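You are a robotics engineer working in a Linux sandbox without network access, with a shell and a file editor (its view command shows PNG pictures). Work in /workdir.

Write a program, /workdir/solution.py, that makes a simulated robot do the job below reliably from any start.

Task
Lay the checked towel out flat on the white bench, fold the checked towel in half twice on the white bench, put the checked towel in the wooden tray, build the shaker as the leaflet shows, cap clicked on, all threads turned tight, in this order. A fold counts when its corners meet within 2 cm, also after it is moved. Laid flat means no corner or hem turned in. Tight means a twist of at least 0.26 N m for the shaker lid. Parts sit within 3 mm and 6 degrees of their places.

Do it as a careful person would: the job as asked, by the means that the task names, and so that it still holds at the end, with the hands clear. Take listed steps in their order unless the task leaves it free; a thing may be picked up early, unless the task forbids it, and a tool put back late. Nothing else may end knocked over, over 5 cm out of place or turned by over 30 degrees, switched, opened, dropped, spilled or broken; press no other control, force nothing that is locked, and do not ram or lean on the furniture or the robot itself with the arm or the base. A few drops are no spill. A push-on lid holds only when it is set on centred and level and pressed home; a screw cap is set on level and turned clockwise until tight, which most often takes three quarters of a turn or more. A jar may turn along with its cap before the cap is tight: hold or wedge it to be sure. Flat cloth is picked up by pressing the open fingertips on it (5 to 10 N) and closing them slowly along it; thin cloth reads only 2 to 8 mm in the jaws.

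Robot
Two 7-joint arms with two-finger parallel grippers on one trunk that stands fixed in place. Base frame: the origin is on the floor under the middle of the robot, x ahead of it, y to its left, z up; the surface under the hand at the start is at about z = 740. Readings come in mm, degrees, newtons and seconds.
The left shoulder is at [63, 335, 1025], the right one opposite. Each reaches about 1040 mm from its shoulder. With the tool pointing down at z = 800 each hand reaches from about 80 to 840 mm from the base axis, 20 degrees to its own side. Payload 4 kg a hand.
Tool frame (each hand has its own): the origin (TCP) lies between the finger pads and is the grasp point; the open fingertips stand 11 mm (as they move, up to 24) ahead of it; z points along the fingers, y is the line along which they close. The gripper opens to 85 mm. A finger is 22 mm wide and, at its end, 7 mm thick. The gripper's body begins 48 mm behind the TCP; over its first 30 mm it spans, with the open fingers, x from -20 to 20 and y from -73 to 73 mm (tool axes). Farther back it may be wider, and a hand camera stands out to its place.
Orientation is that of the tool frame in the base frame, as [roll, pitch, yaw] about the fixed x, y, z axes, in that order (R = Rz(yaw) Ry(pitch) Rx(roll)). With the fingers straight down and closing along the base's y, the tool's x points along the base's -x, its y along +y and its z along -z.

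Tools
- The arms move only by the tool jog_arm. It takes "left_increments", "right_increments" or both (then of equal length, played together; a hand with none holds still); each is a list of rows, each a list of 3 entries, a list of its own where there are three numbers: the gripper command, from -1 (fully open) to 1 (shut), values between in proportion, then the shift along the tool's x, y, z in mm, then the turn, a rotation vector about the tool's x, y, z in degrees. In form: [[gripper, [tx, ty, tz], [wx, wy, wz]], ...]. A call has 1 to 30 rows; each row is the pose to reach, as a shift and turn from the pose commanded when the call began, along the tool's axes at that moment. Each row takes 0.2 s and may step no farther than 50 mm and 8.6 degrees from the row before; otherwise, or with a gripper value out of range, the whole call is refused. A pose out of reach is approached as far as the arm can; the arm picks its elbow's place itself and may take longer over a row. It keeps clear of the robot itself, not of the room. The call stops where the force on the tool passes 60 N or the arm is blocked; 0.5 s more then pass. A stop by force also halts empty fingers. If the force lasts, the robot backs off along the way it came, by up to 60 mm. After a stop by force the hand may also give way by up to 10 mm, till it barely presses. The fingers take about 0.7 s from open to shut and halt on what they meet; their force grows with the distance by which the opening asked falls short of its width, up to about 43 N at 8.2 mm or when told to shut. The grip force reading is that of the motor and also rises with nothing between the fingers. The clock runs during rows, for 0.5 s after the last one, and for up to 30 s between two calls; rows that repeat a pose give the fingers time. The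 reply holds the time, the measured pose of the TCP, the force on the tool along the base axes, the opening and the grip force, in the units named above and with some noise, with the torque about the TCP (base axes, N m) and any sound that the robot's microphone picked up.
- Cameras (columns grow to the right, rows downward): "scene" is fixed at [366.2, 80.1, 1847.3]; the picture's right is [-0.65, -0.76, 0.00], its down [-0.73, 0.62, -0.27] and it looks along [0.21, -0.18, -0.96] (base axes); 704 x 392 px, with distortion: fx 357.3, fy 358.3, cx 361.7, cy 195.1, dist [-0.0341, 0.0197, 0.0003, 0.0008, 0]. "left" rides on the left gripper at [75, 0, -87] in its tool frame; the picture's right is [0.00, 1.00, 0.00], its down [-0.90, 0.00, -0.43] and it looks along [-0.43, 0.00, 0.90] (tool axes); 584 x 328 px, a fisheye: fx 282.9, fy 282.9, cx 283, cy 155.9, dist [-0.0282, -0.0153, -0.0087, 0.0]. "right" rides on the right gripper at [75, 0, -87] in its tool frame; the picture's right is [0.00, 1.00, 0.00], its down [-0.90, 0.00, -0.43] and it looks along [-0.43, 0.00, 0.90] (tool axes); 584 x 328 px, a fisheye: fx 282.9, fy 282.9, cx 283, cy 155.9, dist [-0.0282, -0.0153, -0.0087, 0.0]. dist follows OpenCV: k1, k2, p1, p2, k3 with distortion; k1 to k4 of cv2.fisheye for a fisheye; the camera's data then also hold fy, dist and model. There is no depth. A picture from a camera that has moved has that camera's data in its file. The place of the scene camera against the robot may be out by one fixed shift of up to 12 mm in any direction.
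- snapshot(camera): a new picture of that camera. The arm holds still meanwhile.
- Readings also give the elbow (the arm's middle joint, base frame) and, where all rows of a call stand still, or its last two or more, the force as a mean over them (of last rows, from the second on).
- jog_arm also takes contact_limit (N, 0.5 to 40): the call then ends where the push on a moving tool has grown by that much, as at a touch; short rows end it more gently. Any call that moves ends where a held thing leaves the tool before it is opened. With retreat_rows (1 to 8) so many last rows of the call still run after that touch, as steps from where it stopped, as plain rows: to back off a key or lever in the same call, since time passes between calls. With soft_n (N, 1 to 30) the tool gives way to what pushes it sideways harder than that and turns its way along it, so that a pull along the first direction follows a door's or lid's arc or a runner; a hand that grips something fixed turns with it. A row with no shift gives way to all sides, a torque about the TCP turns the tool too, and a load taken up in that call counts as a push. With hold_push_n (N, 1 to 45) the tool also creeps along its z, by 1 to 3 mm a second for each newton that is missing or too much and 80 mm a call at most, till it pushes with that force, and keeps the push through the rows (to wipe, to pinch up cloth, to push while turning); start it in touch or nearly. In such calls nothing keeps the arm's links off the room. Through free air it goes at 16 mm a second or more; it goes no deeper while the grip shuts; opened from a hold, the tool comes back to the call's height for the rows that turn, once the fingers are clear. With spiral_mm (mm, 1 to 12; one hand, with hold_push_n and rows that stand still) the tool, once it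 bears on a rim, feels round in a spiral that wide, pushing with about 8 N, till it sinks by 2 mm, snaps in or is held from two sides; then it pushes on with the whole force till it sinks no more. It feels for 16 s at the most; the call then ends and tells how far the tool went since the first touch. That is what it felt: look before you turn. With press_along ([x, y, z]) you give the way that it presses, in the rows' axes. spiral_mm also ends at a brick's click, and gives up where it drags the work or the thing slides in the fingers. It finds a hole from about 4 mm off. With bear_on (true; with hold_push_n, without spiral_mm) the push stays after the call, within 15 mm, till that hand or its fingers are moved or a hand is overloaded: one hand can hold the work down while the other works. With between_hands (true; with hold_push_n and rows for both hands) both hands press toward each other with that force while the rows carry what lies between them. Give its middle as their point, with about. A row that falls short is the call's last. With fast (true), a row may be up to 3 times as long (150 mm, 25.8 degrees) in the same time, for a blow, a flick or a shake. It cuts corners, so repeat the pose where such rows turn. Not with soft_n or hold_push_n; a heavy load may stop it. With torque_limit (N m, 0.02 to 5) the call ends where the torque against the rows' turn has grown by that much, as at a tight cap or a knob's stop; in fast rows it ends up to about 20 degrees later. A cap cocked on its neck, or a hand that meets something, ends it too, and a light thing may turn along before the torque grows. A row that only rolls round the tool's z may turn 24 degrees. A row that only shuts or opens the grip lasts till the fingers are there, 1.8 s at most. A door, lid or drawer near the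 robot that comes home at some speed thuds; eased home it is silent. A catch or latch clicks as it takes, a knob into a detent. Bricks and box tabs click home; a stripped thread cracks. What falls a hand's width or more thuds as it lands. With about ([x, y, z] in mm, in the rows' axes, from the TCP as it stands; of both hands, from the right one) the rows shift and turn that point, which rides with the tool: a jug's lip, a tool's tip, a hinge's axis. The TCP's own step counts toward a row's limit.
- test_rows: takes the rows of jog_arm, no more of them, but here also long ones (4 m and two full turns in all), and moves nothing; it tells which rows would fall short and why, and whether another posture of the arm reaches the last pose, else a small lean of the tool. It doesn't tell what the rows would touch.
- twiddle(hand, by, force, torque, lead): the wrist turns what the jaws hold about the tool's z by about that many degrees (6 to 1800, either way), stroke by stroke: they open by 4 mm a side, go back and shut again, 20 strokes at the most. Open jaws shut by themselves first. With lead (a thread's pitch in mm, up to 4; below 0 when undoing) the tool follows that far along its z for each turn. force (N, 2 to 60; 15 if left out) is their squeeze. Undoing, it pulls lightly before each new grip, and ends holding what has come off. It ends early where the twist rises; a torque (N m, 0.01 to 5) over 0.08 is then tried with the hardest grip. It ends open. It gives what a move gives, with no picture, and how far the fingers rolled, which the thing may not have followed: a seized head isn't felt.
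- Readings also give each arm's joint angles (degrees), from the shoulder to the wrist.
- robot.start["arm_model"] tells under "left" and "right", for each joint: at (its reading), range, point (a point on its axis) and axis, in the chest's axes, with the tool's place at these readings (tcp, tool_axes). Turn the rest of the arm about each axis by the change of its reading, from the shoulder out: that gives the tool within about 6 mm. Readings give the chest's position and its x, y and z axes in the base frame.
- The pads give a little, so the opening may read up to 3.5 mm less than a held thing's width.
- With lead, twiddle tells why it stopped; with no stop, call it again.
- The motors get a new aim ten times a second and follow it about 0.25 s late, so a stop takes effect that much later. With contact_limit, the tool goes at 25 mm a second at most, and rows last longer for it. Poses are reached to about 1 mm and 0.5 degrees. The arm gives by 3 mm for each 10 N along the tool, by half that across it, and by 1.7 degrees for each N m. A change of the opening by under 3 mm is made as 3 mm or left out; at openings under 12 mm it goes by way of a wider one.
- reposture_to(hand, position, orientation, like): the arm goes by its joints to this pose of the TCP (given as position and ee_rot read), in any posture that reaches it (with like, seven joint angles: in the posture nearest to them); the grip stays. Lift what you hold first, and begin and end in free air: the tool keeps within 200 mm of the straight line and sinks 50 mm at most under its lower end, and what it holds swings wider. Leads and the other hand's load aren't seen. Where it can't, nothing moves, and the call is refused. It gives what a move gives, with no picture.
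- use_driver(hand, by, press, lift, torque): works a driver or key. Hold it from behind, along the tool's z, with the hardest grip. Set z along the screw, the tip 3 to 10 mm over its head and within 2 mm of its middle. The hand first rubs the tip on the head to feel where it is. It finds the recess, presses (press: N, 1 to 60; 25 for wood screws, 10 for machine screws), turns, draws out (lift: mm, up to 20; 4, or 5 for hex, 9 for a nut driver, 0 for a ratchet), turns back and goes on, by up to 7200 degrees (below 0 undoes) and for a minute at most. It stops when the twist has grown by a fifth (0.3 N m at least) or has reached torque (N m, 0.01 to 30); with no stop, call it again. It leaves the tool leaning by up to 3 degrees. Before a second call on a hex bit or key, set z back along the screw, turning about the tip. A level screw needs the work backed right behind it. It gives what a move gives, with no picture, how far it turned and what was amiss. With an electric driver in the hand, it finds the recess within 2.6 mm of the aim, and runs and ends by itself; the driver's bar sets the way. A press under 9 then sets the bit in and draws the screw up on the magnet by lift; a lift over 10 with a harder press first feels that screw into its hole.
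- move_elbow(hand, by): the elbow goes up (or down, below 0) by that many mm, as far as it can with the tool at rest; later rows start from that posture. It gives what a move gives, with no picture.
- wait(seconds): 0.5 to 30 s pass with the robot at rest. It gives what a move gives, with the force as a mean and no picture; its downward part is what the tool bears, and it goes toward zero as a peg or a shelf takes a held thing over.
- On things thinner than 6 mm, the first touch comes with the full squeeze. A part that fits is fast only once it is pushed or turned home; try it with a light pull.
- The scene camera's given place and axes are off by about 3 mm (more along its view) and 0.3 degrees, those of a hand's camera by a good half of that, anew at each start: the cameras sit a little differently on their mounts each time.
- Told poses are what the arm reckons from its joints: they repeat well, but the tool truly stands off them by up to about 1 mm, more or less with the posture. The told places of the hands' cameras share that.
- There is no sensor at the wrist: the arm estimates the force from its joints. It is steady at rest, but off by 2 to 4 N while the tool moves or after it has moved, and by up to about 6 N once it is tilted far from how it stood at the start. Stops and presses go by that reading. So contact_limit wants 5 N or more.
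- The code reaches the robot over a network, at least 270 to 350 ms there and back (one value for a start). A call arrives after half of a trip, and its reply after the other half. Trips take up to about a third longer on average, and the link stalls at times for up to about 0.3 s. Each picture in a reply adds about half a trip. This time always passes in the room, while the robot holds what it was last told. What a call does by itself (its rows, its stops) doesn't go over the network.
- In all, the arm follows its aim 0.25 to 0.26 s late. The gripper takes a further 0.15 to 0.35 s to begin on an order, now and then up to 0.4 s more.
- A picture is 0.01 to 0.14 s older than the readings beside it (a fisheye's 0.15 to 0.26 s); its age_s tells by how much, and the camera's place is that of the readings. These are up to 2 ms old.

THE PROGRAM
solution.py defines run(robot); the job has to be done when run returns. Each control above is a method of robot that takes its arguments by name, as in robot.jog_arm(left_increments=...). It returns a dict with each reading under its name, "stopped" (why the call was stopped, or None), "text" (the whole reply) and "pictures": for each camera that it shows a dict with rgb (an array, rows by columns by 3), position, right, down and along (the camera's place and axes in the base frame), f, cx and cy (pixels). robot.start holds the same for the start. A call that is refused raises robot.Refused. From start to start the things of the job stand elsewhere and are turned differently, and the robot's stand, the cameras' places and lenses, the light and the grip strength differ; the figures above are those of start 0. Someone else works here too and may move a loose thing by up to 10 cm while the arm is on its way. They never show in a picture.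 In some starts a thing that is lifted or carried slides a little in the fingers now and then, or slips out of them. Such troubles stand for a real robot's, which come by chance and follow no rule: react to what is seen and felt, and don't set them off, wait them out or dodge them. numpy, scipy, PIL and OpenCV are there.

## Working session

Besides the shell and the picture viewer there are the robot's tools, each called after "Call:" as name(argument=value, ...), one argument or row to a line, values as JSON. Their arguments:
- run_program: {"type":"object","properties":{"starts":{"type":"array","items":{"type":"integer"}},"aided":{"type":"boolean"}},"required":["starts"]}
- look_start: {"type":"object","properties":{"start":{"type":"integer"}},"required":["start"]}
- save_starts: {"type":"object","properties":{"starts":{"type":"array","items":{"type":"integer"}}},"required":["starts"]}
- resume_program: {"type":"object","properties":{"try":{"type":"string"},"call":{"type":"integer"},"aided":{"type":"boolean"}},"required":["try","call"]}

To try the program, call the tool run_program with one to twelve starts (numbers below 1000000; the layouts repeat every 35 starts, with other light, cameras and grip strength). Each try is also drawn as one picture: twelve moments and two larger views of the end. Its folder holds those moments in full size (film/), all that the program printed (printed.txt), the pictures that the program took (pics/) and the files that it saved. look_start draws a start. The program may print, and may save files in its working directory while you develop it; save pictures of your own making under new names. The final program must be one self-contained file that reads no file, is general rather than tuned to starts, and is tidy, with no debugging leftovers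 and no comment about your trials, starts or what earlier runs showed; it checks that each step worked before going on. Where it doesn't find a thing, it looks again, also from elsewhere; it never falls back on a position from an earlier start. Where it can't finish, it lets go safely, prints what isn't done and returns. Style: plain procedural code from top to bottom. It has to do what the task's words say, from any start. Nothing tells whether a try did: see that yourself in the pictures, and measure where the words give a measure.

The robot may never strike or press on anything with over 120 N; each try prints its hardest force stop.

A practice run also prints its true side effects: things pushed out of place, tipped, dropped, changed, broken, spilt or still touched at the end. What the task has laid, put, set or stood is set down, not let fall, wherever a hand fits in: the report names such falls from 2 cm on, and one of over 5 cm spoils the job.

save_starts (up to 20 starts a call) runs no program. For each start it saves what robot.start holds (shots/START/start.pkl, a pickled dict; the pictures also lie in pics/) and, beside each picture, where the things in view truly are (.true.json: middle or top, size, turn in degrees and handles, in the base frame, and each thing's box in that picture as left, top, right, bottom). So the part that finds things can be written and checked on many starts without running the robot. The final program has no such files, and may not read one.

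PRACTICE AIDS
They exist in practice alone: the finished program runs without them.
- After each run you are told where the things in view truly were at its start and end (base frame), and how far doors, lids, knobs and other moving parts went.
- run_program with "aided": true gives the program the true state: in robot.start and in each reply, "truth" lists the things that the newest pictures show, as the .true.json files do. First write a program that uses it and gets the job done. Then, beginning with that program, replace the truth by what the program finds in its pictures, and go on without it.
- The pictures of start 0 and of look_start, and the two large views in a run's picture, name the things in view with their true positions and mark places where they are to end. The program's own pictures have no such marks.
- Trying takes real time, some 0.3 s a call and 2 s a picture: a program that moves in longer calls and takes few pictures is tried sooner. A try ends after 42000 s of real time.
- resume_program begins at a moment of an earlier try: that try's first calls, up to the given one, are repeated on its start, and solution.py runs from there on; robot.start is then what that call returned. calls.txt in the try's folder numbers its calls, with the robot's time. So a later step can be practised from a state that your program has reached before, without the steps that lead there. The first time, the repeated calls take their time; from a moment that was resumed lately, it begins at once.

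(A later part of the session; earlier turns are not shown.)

```bash
cd /workdir; ls; wc -l *.py
```

```text
base.py
c2.py
c3.py
cloth.py
lg.sh
lib0.py
mkwhich.py
mock.py
mont.py
ov.py
pics
pv.py
runs
see.py
shots
sm.py
sm2.py
solution.py
start0
t1.py
t10.py
t11.py
t12.py
t13.py
t14.py
t15.py
t16.py
t17.py
t18.py
t2.py
t3.py
t4.py
t5.py
t6.py
t7.py
t8.py
t9.py
tc.py
vt.py
which.py
   170 base.py
   174 c2.py
   192 c3.py
   135 cloth.py
    27 lib0.py
    13 mkwhich.py
    54 mock.py
    14 mont.py
    32 ov.py
    18 pv.py
   125 see.py
    15 sm.py
    14 sm2.py
   663 solution.py
    17 t1.py
   178 t10.py
    78 t11.py
    71 t12.py
    32 t13.py
    89 t14.py
    39 t15.py
   111 t16.py
   107 t17.py
   154 t18.py
    27 t2.py
    43 t3.py
    33 t4.py
    15 t5.py
    42 t6.py
   159 t7.py
   134 t8.py
   134 t9.py
   128 tc.py
     8 vt.py
    22 which.py
  3267 total
```

```bash
cd /workdir; cat base.py see.py c3.py
```

```text
import math
import time
import numpy as np
import cv2
from scipy.spatial.transform import Rotation as Rot
from scipy.optimize import least_squares

S = {}
LOG = open("log.txt", "w")
T0 = time.time()


def log(*a):
    print(*a, file=LOG, flush=True)


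def rotz(deg):
    return Rot.from_euler("z", deg, degrees=True).as_matrix()


def rotv(v):
    return Rot.from_rotvec(np.asarray(v, float), degrees=True).as_matrix()


def down(yaw):
    return rotz(yaw) @ np.diag([1.0, -1.0, -1.0])


def note(reply, hands=("left", "right")):
    S["last"] = reply
    S["n"] = S.get("n", 0) + 1
    for h in hands:
        log(S["n"], "t", reply["t"], "w%.0f" % (time.time() - T0), h[0], reply[h + "_position"], reply[h + "_ee_rot"], "F", reply[h + "_force"], "M", reply[h + "_moment"], "gap", reply[h + "_finger_gap"], reply[h + "_finger_force"], "q", [round(v) for v in reply[h + "_joint angles"]], "el", [round(v) for v in reply[h + "_elbow"]], reply["stopped"] or "")
    for line in reply["text"].split("\n"):
        if not line.startswith(("t:", "left_", "right_", "chest", "left joints allow", "right joints allow", "hardest", "stops so far", "stopped")):
            log("    >>", line)
    return reply


def pos(hand):
    return np.array(S["last"][hand + "_position"], float)


def rot(hand):
    return Rot.from_euler("xyz", S["last"][hand + "_ee_rot"], degrees=True).as_matrix()


def gap(hand):
    return S["last"][hand + "_finger_gap"]


def force(hand):
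    return np.array(S["last"][hand + "_force"], float)


def joints(hand):
    return np.array(S["last"][hand + "_joint angles"], float)


def grip_for(mm):
    return float(np.clip(1 - 2 * mm / 85.0, -1, 1))


def forward(hand, q):
    m = S["model"][hand]
    r, t = np.eye(3), np.array(S["chest"], float)
    points = []
    for a, p, at, qi in zip(m["axis"], m["point"], m["at"], q):
        p = np.array(p)
        points.append(r @ p + t)
        ri = rotv(np.array(a) / np.linalg.norm(a) * (qi - at))
        t = t + r @ (p - ri @ p)
        r = r @ ri
    return r @ np.array(m["tcp"]) + t, r @ np.array(m["tool_axes"]).T, points


def posture(hand, p, r, q0=None):
    lim = np.array(S["model"][hand]["range"])
    best = None
    sh = np.array(S["model"][hand]["point"][1])
    az = math.degrees(math.atan2(p[1] - sh[1], p[0] - sh[0]))
    sign = S["model"][hand]["axis"][0][2]
    for q7 in ((0, 110, -110) if q0 is None else (None,)):
        start = np.array([az * sign, 25, 0, 85, 0, 70, q7], float) if q0 is None else np.clip(q0, lim[:, 0] + 4, lim[:, 1] - 4)

        def res(q):
            pp, rr, _ = forward(hand, q)
            return np.r_[pp - p, 5 * Rot.from_matrix(rr @ r.T).as_rotvec(degrees=True), 0.05 * q[2]]
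        f = least_squares(res, start, bounds=(lim[:, 0] + 3, lim[:, 1] - 3), max_nfev=40)
        if best is None or f.cost < best.cost - 0.1:
            best = f
        if best.cost < 0.05:
            break
    return best.x, best.cost


def by_joints(hand, q, p=None, r=None):
    if p is None:
        p, r, _ = forward(hand, q)
    return note(S["robot"].reposture_to(hand=hand, position=[float(v) for v in p], orientation=[float(v) for v in Rot.from_matrix(r).as_euler("xyz", degrees=True)], like=[float(v) for v in q]), [hand])


def repose(hand, p, r):
    p = np.array(p, float)
    q, cost = posture(hand, p, r)
    q0 = joints(hand)
    log("repose", hand, np.round(q), round(cost, 2))
    return by_joints(hand, q, p, r)


def tip_reach(g):
    return math.sqrt(57 ** 2 - (g / 2 - 5.5) ** 2) - 33


def rows_for(hand, path):
    p0, r0 = pos(hand), rot(hand)
    return [[grip_for(g), [float(v) for v in r0.T @ (p - p0)], [float(v) for v in Rot.from_matrix(r0.T @ r).as_rotvec(degrees=True)]] for p, r, g in path]


def play(paths, **kw):
    fine = {h: [(pos(h), rot(h), 0)] for h in paths}
    for row in zip(*paths.values()):
        n = max(len(line(*fine[h][-1][:2], *to, step=48)) for h, to in zip(paths, row))
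        for h, to in zip(paths, row):
            fine[h] += line(*fine[h][-1][:2], *to, step=48, n=n)
    paths = {h: path[1:] for h, path in fine.items()}
    n = len(next(iter(paths.values())))
    for i in range(0, n, 30):
        note(S["robot"].jog_arm(**{h + "_increments": rows_for(h, pa[i:i + 30]) for h, pa in paths.items()}, **kw), list(paths))
        for h, pa in paths.items():
            S[h] = pa[i:i + 30][-1][2]
        if S["last"]["stopped"]:
            break
    return S["last"]


def line(p0, r0, p, r, g, step=45, n=None):
    w = Rot.from_matrix(r @ r0.T).as_rotvec(degrees=True)
    n = max(n or 1, math.ceil(np.linalg.norm(p - p0) / step), math.ceil(np.linalg.norm(w) / 7.5))
    return [(p0 + (p - p0) * k / n, rotv(w * k / n) @ r0, g) for k in range(1, n + 1)]


def move(hand, p=None, r=None, g=None, step=45, **kw):
    p0, r0 = pos(hand), rot(hand)
    return play({hand: line(p0, r0, p0 if p is None else np.array(p, float), r0 if r is None else r, S[hand] if g is None else g, step)}, **kw)


def snap(cam):
    S["n"] = S.get("n", 0) + 1
    log(S["n"], "snap", cam)
    return S["robot"].snapshot(camera=cam)["pictures"][cam]


def init(robot):
    S.update(n=0, robot=robot, last=robot.start, model=MODEL0 if "arm_model" not in robot.start else robot.start["arm_model"], chest=robot.start["chest position"])
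    for h in ("left", "right"):
        S[h] = gap(h) if gap(h) > 8 else 0


MODEL0 = {'left': {'at': [29.48, 23.98, -8.57, 58.93, 3.53, 97.29, 143.11], 'range': [[-175.0, 175.0], [-126.0, 126.0], [-175.0, 175.0], [2.0, 145.0], [-175.0, 175.0], [-117.0, 117.0], [-175.0, 175.0]], 'point': [[60.0, 330.0, -128.4], [62.6, 334.7, 0.0], [140.2, 298.1, 192.2], [210.8, 251.0, 384.8], [372.3, 121.9, 411.7], [456.3, 58.7, 425.2], [456.3, 58.6, 257.8]], 'axis': [[0.0, 0.0, -1.0], [0.4922, 0.8705, 0.0], [0.3538, -0.2, 0.9137], [0.6052, 0.7938, -0.0605], [0.7934, -0.5952, 0.1273], [0.6, 0.8, 0.0005], [0.0006, 0.0002, -1.0]], 'slides': [False, False, False, False, False, False, False], 'tcp': [456.3, 58.6, 115.7], 'tool_axes': [[-1.0, -0.0004, -0.0006], [-0.0004, 1.0, 0.0002], [0.0006, 0.0002, -1.0]]}, 'right': {'at': [-30.87, 19.78, -52.69, 83.7, 15.72, 84.19, 158.25], 'range': [[-175.0, 175.0], [-126.0, 126.0], [-175.0, 175.0], [2.0, 145.0], [-175.0, 175.0], [-117.0, 117.0], [-175.0, 175.0]], 'point': [[60.0, -330.0, -128.4], [57.2, -334.6, 0.0], [115.1, -376.6, 198.0], [174.1, -407.4, 397.6], [364.6, -324.8, 378.4], [462.4, -285.5, 367.7], [462.5, -285.4, 200.3]], 'axis': [[0.0, 0.0, 1.0], [0.513, 0.8584, 0.0], [-0.2905, 0.1736, -0.941], [-0.3315, 0.9043, 0.2692], [-0.9241, -0.3687, 0.1007], [-0.3706, 0.9288, -0.0003], [-0.0007, 0.0001, 1.0]], 'slides': [False, False, False, False, False, False, False], 'tcp': [462.6, -285.4, 58.2], 'tool_axes': [[-1.0, -0.0001, -0.0007], [-0.0001, 1.0, -0.0001], [0.0007, -0.0001, -1.0]]}}


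def run(robot):
    init(robot)
    try:
        main(robot)
    except Exception:
        import traceback
        log(traceback.format_exc())
        print("EXC", traceback.format_exc().split("\n")[-2][:80])
PITCH = 39.0


def project(pic, points):
    d = np.asarray(points, float) - pic["position"]
    x, y, z = d @ np.array(pic["right"]), d @ np.array(pic["down"]), d @ np.array(pic["along"])
    r = np.hypot(x, y) + 1e-9
    t = np.arctan2(r, z)
    k = pic["dist"]
    if pic["model"] == "fisheye":
        bent = t * (1 + k[0] * t ** 2 + k[1] * t ** 4 + k[2] * t ** 6 + k[3] * t ** 8)
    else:
        a = np.tan(np.minimum(t, 1.2))
        bent = a * (1 + k[0] * a ** 2 + k[1] * a ** 4 + k[4] * a ** 6)
    bent = np.where(t > 1.05, 99, bent)
    return np.stack([pic["cx"] + pic["f"] * bent * x / r, pic["cy"] + pic["fy"] * bent * y / r], -1)


def sample(pic, points, image=None):
    uv = project(pic, points).astype(np.float32)
    image = pic["rgb"] if image is None else image
    flat = uv.reshape(-1, uv.shape[-2] if uv.ndim > 1 else 1, 2)
    out = cv2.remap(image.astype(np.float32), flat[..., 0], flat[..., 1], cv2.INTER_LINEAR, borderValue=(math.nan,) * 3)
    return out.reshape(uv.shape[:-1] + image.shape[2:])


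def grid(centre, half, z, step):
    a = np.arange(-half, half + step / 2, step)
    x, y = np.meshgrid(centre[0] + a, centre[1] + a, indexing="ij")
    return np.stack([x, y, np.full_like(x, z)], -1)


def dark_checks(pic, z):
    points = grid(np.array(pic["position"]) + 60 * np.array(pic["along"]), 330, z, 2.0)
    grey = sample(pic, points).mean(-1)
    seen = np.isfinite(grey)
    grey = cv2.GaussianBlur(np.where(seen, grey, 0), (0, 0), 1.3)
    lows = (grey <= cv2.erode(grey, np.ones((9, 9)))) & (cv2.erode(seen.astype(np.uint8), np.ones((11, 11))) > 0)
    lows[:12] = lows[-12:] = lows[:, :12] = lows[:, -12:] = False
    turn = np.arange(24) * math.pi / 12
    found = []
    for i, j in np.argwhere(lows):
        ring = grey[np.round(i + 8 * np.cos(turn)).astype(int), np.round(j + 8 * np.sin(turn)).astype(int)]
        if grey[i, j] < 0.62 * np.median(ring) and np.percentile(ring, 20) > 1.35 * grey[i, j]:
            weight = np.maximum(0.6 * grey[i, j] + 0.4 * np.percentile(ring, 20) - grey[i - 4:i + 5, j - 4:j + 5], 0)
            found.append(np.tensordot(weight, points[i - 4:i + 5, j - 4:j + 5, :2]) / weight.sum())
    return found


def lattice(pics, z):
    dots = []
    for pic in pics:
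        for p in dark_checks(pic, z):
            twin = [k for k, q in enumerate(dots) if np.linalg.norm(p - q) < 12]
            if twin:
                dots[twin[0]] = (dots[twin[0]] + p) / 2
            else:
                dots.append(p)
    dots = np.array(dots).reshape(-1, 2)
    best, tried = {}, set()
    for seed in range(len(dots)):
        d = dots - dots[seed]
        d = d[abs(np.linalg.norm(d, axis=1) - PITCH) < 5]
        if seed in tried or len(d) != 4:
            continue
        axes = np.array([d[d[:, 0].argmax()], d[d[:, 1].argmax()]])
        if abs(np.linalg.det(axes)) < 0.85 * PITCH ** 2:
            continue
        cells, used, todo = {(0, 0): dots[seed]}, {seed}, [(0, 0)]
        for i, j in todo:
            for step in ((1, 0), (-1, 0), (0, 1), (0, -1)):
                cell = (i + step[0], j + step[1])
                miss = np.linalg.norm(dots - cells[i, j] - step @ axes, axis=1)
                k = miss.argmin()
                if cell not in cells and k not in used and miss[k] < 11:
                    cells[cell] = dots[k]
                    used.add(k)
                    todo.append(cell)
        tried |= used
        best = max(best, cells, key=len)
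    return best


def disc(mm, step=2.0):
    n = int(mm / step) | 1
    return cv2.getStructuringElement(cv2.MORPH_ELLIPSE, (n, n))


def towel_mask(pics, centre, z, half=300):
    points = grid(centre, half, z, 2.0)
    stripes = np.zeros(points.shape[:2], np.uint8)
    nearest = np.full(points.shape[:2], 1e9)
    for pic in pics:
        rgb = sample(pic, points)
        seen = np.isfinite(rgb[..., 0])
        rgb = cv2.GaussianBlur(np.nan_to_num(rgb), (0, 0), 0.8)
        grey = rgb.mean(-1)
        white = np.median(rgb[seen & (grey > np.percentile(grey[seen], 60))], 0)
        tint = np.ptp(rgb / white, axis=-1)
        paper = cv2.morphologyEx(grey, cv2.MORPH_CLOSE, disc(26))
        away = np.where(cv2.erode(seen.astype(np.uint8), disc(10)) > 0, np.linalg.norm(points - pic["position"], axis=-1), 1e9)
        stripes[away < nearest] = ((grey < 0.82 * paper) & (paper > 0.6 * white.mean()) & (tint < 0.12))[away < nearest]
        nearest = np.minimum(nearest, away)
    stripes = cv2.morphologyEx(stripes, cv2.MORPH_OPEN, disc(6))
    mask = cv2.morphologyEx(cv2.morphologyEx(stripes, cv2.MORPH_CLOSE, disc(44)), cv2.MORPH_OPEN, disc(30))
    count, labels = cv2.connectedComponents(mask)
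    near = np.linalg.norm(points[..., :2] - centre[:2], axis=-1) < 150
    best = max(range(1, count), key=lambda k: (near & (labels == k)).sum(), default=-1)
    mask = (cv2.dilate((labels == best).astype(np.uint8), disc(26)) & cv2.morphologyEx(stripes, cv2.MORPH_CLOSE, disc(44))) > 0
    return mask, points


def far_edge(mask, points):
    rim = np.array([points[np.flatnonzero(mask[:, j])[-1], j, :2] for j in range(mask.shape[1]) if mask[:, j].any()])
    best = None
    for a in np.radians(np.arange(-40, 41, 2)):
        u, w = np.array([math.cos(a), math.sin(a)]), np.array([-math.sin(a), math.cos(a)])
        for c in np.arange((rim @ u).max() - 40, (rim @ u).max(), 2):
            on = abs(rim @ u - c) < 5
            score = np.sum(np.maximum(0, 1 - (rim @ u - c) ** 2 / 36))
            if on.any() and (best is None or score > best[0]):
                best = score, u, w, c
    _, u, w, c = best
    band = points[mask & (abs(points[..., :2] @ u - c + 35) < 30)][:, :2] @ w
    return u * c + w * (band.max() + band.min()) / 2, u, np.ptp(band)
SHOULDER = {"left": np.array([63.0, 335.0, 1025.0]), "right": np.array([63.0, -335.0, 1025.0])}
UP = np.array([0.0, 0.0, 1.0])
H = ("left", "right")
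AIM = {}


def azimuth(hand, p):
    d = np.asarray(p)[:2] - SHOULDER[hand][:2]
    return math.degrees(math.atan2(d[1], d[0]))


def heading(deg):
    return np.array([math.cos(math.radians(deg)), math.sin(math.radians(deg)), 0.0])


def lean(hand, p, yaw, base=(0, 0, 0)):
    axis = heading(azimuth(hand, p) - 90)
    r0 = rotv(base) @ down(yaw)
    span = lambda t: np.linalg.norm(p - 309.5 * (rotv(axis * t) @ r0)[:, 2] - SHOULDER[hand])
    t = 0.0
    while span(t) > 720 and t < 75:
        t += 0.5
    while span(t) < 310 and t > -45:
        t -= 0.5
    return rotv(axis * t) @ r0


def tip(hand):
    return pos(hand) + 24 * rot(hand)[:, 2]


def tip_pose(hand, t, yaw, base=(0, 0, 0), g=0):
    r = lean(hand, t + 24 * UP, yaw, base)
    return t - tip_reach(g) * r[:, 2], r


def glide(goals, g=None):
    n = max(len(line(pos(h), rot(h), p, r, 0)) for h, (p, r) in goals.items())
    play({h: line(pos(h), rot(h), p, r, S[h] if g is None else g, n=n) for h, (p, r) in goals.items()})


def both_to(goals, g=None):
    turning = [h for h, (p, r) in goals.items() if Rot.from_matrix(r @ rot(h).T).magnitude() > 0.9]
    if turning and len(goals) == 2 and abs(pos('left')[1] - pos('right')[1]) < 150:
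        glide({h: (p, lean(h, p, *AIM[h])) for h, (p, r) in goals.items()}, g)
    for h in turning:
        repose(h, np.r_[pos(h)[:2], max(pos(h)[2] - 40, 900)] if len(goals) == 2 else np.r_[goals[h][0][:2], 900], goals[h][1])
    glide(goals, g)


def pinch(spots, g0, push=7):
    AIM.update({h: s[1:] for h, s in spots.items()})
    goal = {h: tip_pose(h, np.r_[c, 748.0], yaw, base, g0) for h, (c, yaw, base) in spots.items()}
    n = max(3, max(math.ceil(np.linalg.norm(p - pos(h)) / 18) for h, (p, r) in goal.items()))
    play({h: line(pos(h), rot(h), p, r, g0, n=n) + [(p, r, g0)] * 2 for h, (p, r) in goal.items()})
    f = float(np.clip(push + np.mean([force(h)[2] for h in spots]), push - 3, push + 7))
    paths = {}
    for h in spots:
        p, r = pos(h), rot(h)
        paths[h] = [(p, r, g0)] * (3 + push // 6) + [(p + r[:, 2] * (tip_reach(g0) - tip_reach(g)), r, g) for g in np.linspace(g0, 13, int((g0 - 13) / 5) + 1)[1:]]
    play(paths, hold_push_n=f)
    clamp(list(spots))
    log("   NIP", g0, [(h, gap(h), S["last"][h + "_finger_force"]) for h in spots])
    return all(gap(h) > 0.5 for h in spots)


def clamp(hands):
    play({h: [(pos(h), rot(h), 6), (pos(h) + 3 * UP, rot(h), 6), (pos(h) + 3 * UP, rot(h), 0), (pos(h) + 3 * UP, rot(h), 0)] for h in hands})
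    for _ in range(3):
        weak = [h for h in hands if S["last"][h + "_finger_force"] < 19]
        if weak:
            log('   >> weak', [(gap(h), S["last"][h + "_finger_force"]) for h in weak])
            play({h: [(pos(h) + UP, rot(h), gap(h) + 4), (pos(h) + UP, rot(h), 0), (pos(h) + UP, rot(h), 0)] for h in weak})


def take(spots, gs, push=7):
    both_to({h: tip_pose(h, np.r_[c, 800], yaw, base) for h, (c, yaw, base) in spots.items()}, gs[0])
    for g in gs:
        if pinch(spots, g, push):
            return
        spots = {h: s for h, s in spots.items() if gap(h) <= 0.5}
        play({h: [(pos(h), rot(h), g)] * 2 for h in spots})
    raise RuntimeError("no cloth")


def sweep(curves, n, yaws={}, bases={}):
    paths = {}
    for h, curve in curves.items():
        t0, (y0, b0) = tip(h), AIM[h]
        AIM[h] = y1, b1 = yaws.get(h, y0), bases.get(h, b0)
        turn = (y1 - y0 + 180) % 360 - 180
        fix = Rot.from_matrix(rot(h) @ tip_pose(h, t0, y0, b0)[1].T).as_rotvec(degrees=True)
        paths[h] = []
        for s in np.arange(1, n + 1) / n:
            t = curve(s, t0)
            r = rotv(fix * (1 - s)) @ tip_pose(h, t, y0 + turn * s, np.multiply(b0, 1 - s) + np.multiply(b1, s))[1]
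            paths[h].append((t - 24 * r[:, 2], r, 0))
    play(paths)
    if any(gap(h) < 0.4 for h in curves):
        tw("LOST", "scene")
        raise RuntimeError("lost")


def straight(to):
    return lambda s, t0: t0 + (np.array(to) - t0) * s


def trail(to, power=1.35):
    return lambda s, t0: t0 + (np.array(to) - t0) * np.array([1 - (1 - s) ** power] * 2 + [s])


def let_go(hands, g=30, up=90):
    play({h: [(pos(h), rot(h), g)] * 3 + line(pos(h), rot(h), pos(h) + (UP - rot(h)[:, 2]) * up / 2, rot(h), g, n=5) for h in hands})


def unpinch(hands, out, shift=24, push=6, g1=43):
    play({h: [(pos(h), rot(h), 0)] * 2 for h in hands})
    f = float(np.clip(push + np.mean([force(h)[2] for h in hands]), 4, 14))
    play({h: [(pos(h), rot(h), 0)] * 3 + [(pos(h) + out * shift * g / 45, rot(h), g) for g in [13, *range(13, g1 + 1, 6), g1]] for h in hands}, hold_push_n=f)
    let_go(hands, g1, 70)


def look(c, tag, z=1000):
    g = {h: (np.r_[c + [0, s * 125], z], rotv([-25 * s, 0, 0]) @ down(-90 * s)) for h, s in zip(H, (1, -1))}
    both_to({h: g[h] for h in (H[::-1] if tag == 'start' else H)}, 85)
    a = snap('left')
    T = tw(tag, 'right')[:, :2]
    S['pics'] = [a, S['shot']['pictures']['right']]
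    return T


Z0 = (0, 0, 0)
def unfold(o, v):
    if joints("right")[1] < 0 or S["last"]["right_elbow"][1] < -450:
        note(S["robot"].move_elbow(hand="right", by=120), ["right"])
    repose('left', [430, 200, 1080], down(-120))
    c=o + [-130, -325]
    repose('right', np.r_[c-[0,125],1000], rotv([25, 0, 0]) @ down(90))
    A, B, C, D = look(c, 'start')
    lf = tru('shaker leaflet', S['shot']); d = math.radians(lf['yaw'] + 90)
    foot = min(lf['centre'][0] - 96.5 / math.cos(d) - math.tan(d) * (o[1] - 315 + y - lf['centre'][1]) for y in (-156, 156))
    edge = o[0] - 350; far = min(foot - 6, edge + 465); log('   >> foot', foot - o[0], 'far', far - o[0])
    o = A + [333, 167]
    take({'left': (o + [-97, -186], -90, Z0), 'right': (o + [-60, -466], 90, Z0)}, (50, 58, 66))
    yl = o[1] - 186; yr = o[1] - 462
    sweep({'left': straight([o[0] - 130, yl, 1030]), 'right': straight([o[0] - 130, yr, 1065])}, 12)
    sweep({'left': straight([o[0] + 30, yl, 1010]), 'right': straight([o[0] + 30, yr, 1045])}, 7)
    sweep({'left': trail([o[0] - 225, yl, 775]), 'right': trail([o[0] - 260, yr, 800])}, 14)
    let_go(H, 45, 80)
    A, B, C, D = look(o + [-150, -325], 'l1')
    w = unit(A - B); u = -np.array([w[1], -w[0]])
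    i, g = v['hem']
    take({'left': (A + u * i - w * 12, yaw_for(u, -90), Z0), 'right': (B + u * i + w * 12, yaw_for(u, 90), Z0)}, (g, g + 6, g + 12))
    tw('l2 pinched', 'right')
    d = min(288, np.linalg.norm(tip('left') - tip('right')))
    ys = (o[1] - 315 + d / 2, o[1] - 315 - d / 2)
    to = lambda how, x, z, *a: {h: how([x, y, z], *a) for h, y in zip(H, ys)}
    sweep(to(trail, edge - 25, 1185, 0.8), 22, {'left': -90, 'right': 90})
    sweep(to(straight, edge - 20, 1000), 6)
    sweep(to(trail, far - i - 12, 765, 1.0), 22)
    sweep(to(straight, far - i - 12, 748), 2)
    if v['un']:
        unpinch(H, np.array([1, 0, 0.]), v['un'])
    else:
        play({h: [(pos(h), rot(h), 14)] * 2 + line(pos(h), rot(h), pos(h) + [22, 0, 0], rot(h), 14, n=4) + line(pos(h) + [22, 0, 0], rot(h), pos(h) + [5, 0, 70], rot(h), 30, n=4) for h in H})
    T = look(o + [-130, -315], 'flat')
    if tru('checked towel', S['shot'])['lies_open'] < 0.9: raise RuntimeError('not flat')
    return T, edge


def fold1(o, v, T, edge):
    L = lattice(S['pics'], 742); I = np.array(list(L))
    i1 = max(i for i in I[:, 0] if (I[:, 0] == i).sum() >= 4); j1 = max(j for j in I[:, 1] if (I[:, 1] == j).sum() >= 5)
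    rows = [i for i in set(I[:, 0]) if (i, j1) in L and (i, j1 - 7) in L]
    im = min(rows, key=lambda i: abs(L[i, j1][0] + L[i, j1 - 7][0] - T[:, 0].sum() / 2))
    log('   >> rows', i1 - im, sorted(int(i - im) for i in rows))
    a, b = L[im, j1], L[im, j1 - 7]; w = unit(a - b); u = np.array([w[1], -w[0]])
    log('   >> mid', a, b, (T[0]+T[3])/2, (T[1]+T[2])/2)
    take({'left': (a + u * 4 - w * 13, yaw_for(u, -90), Z0), 'right': (b + u * 5 - w * 14, yaw_for(u, 90), Z0)}, (44, 50, 56))
    d = np.linalg.norm(tip('left') - tip('right'))
    t = tru('linen tray', S['robot'].start)
    rim = min(c[1] for c in [np.array(t['top']) + rotz(t['yaw']) @ [110, k, 0] for k in np.linspace(-145, 145, 30)] if c[0] < edge + 230 or c[0] < t['top'][0] - 120)
    cy = min(o[1] - 315, rim - 157 - 30); log('   >> cy', cy - o[1], rim - o[1])
    ys = (cy + d / 2, cy - d / 2)
    to = lambda how, x, z, *a: {h: how([x, y, z], *a) for h, y in zip(H, ys)}
    sweep(to(straight, tip('left')[0], 990), 10, {'left': -90, 'right': 90})
    sweep(to(straight, edge - 40, 990), 9)
    sweep(to(straight, edge - 20, 900), 4)
    hem = edge - v['hang']
    sweep(to(trail, hem + 204, 752, 1.0), 16, bases={h: (0, 20, 0) for h in H})
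    let_go(H, 30, 80)
    return look(np.array([max(hem + 170, 400), cy]), 'f1')
```

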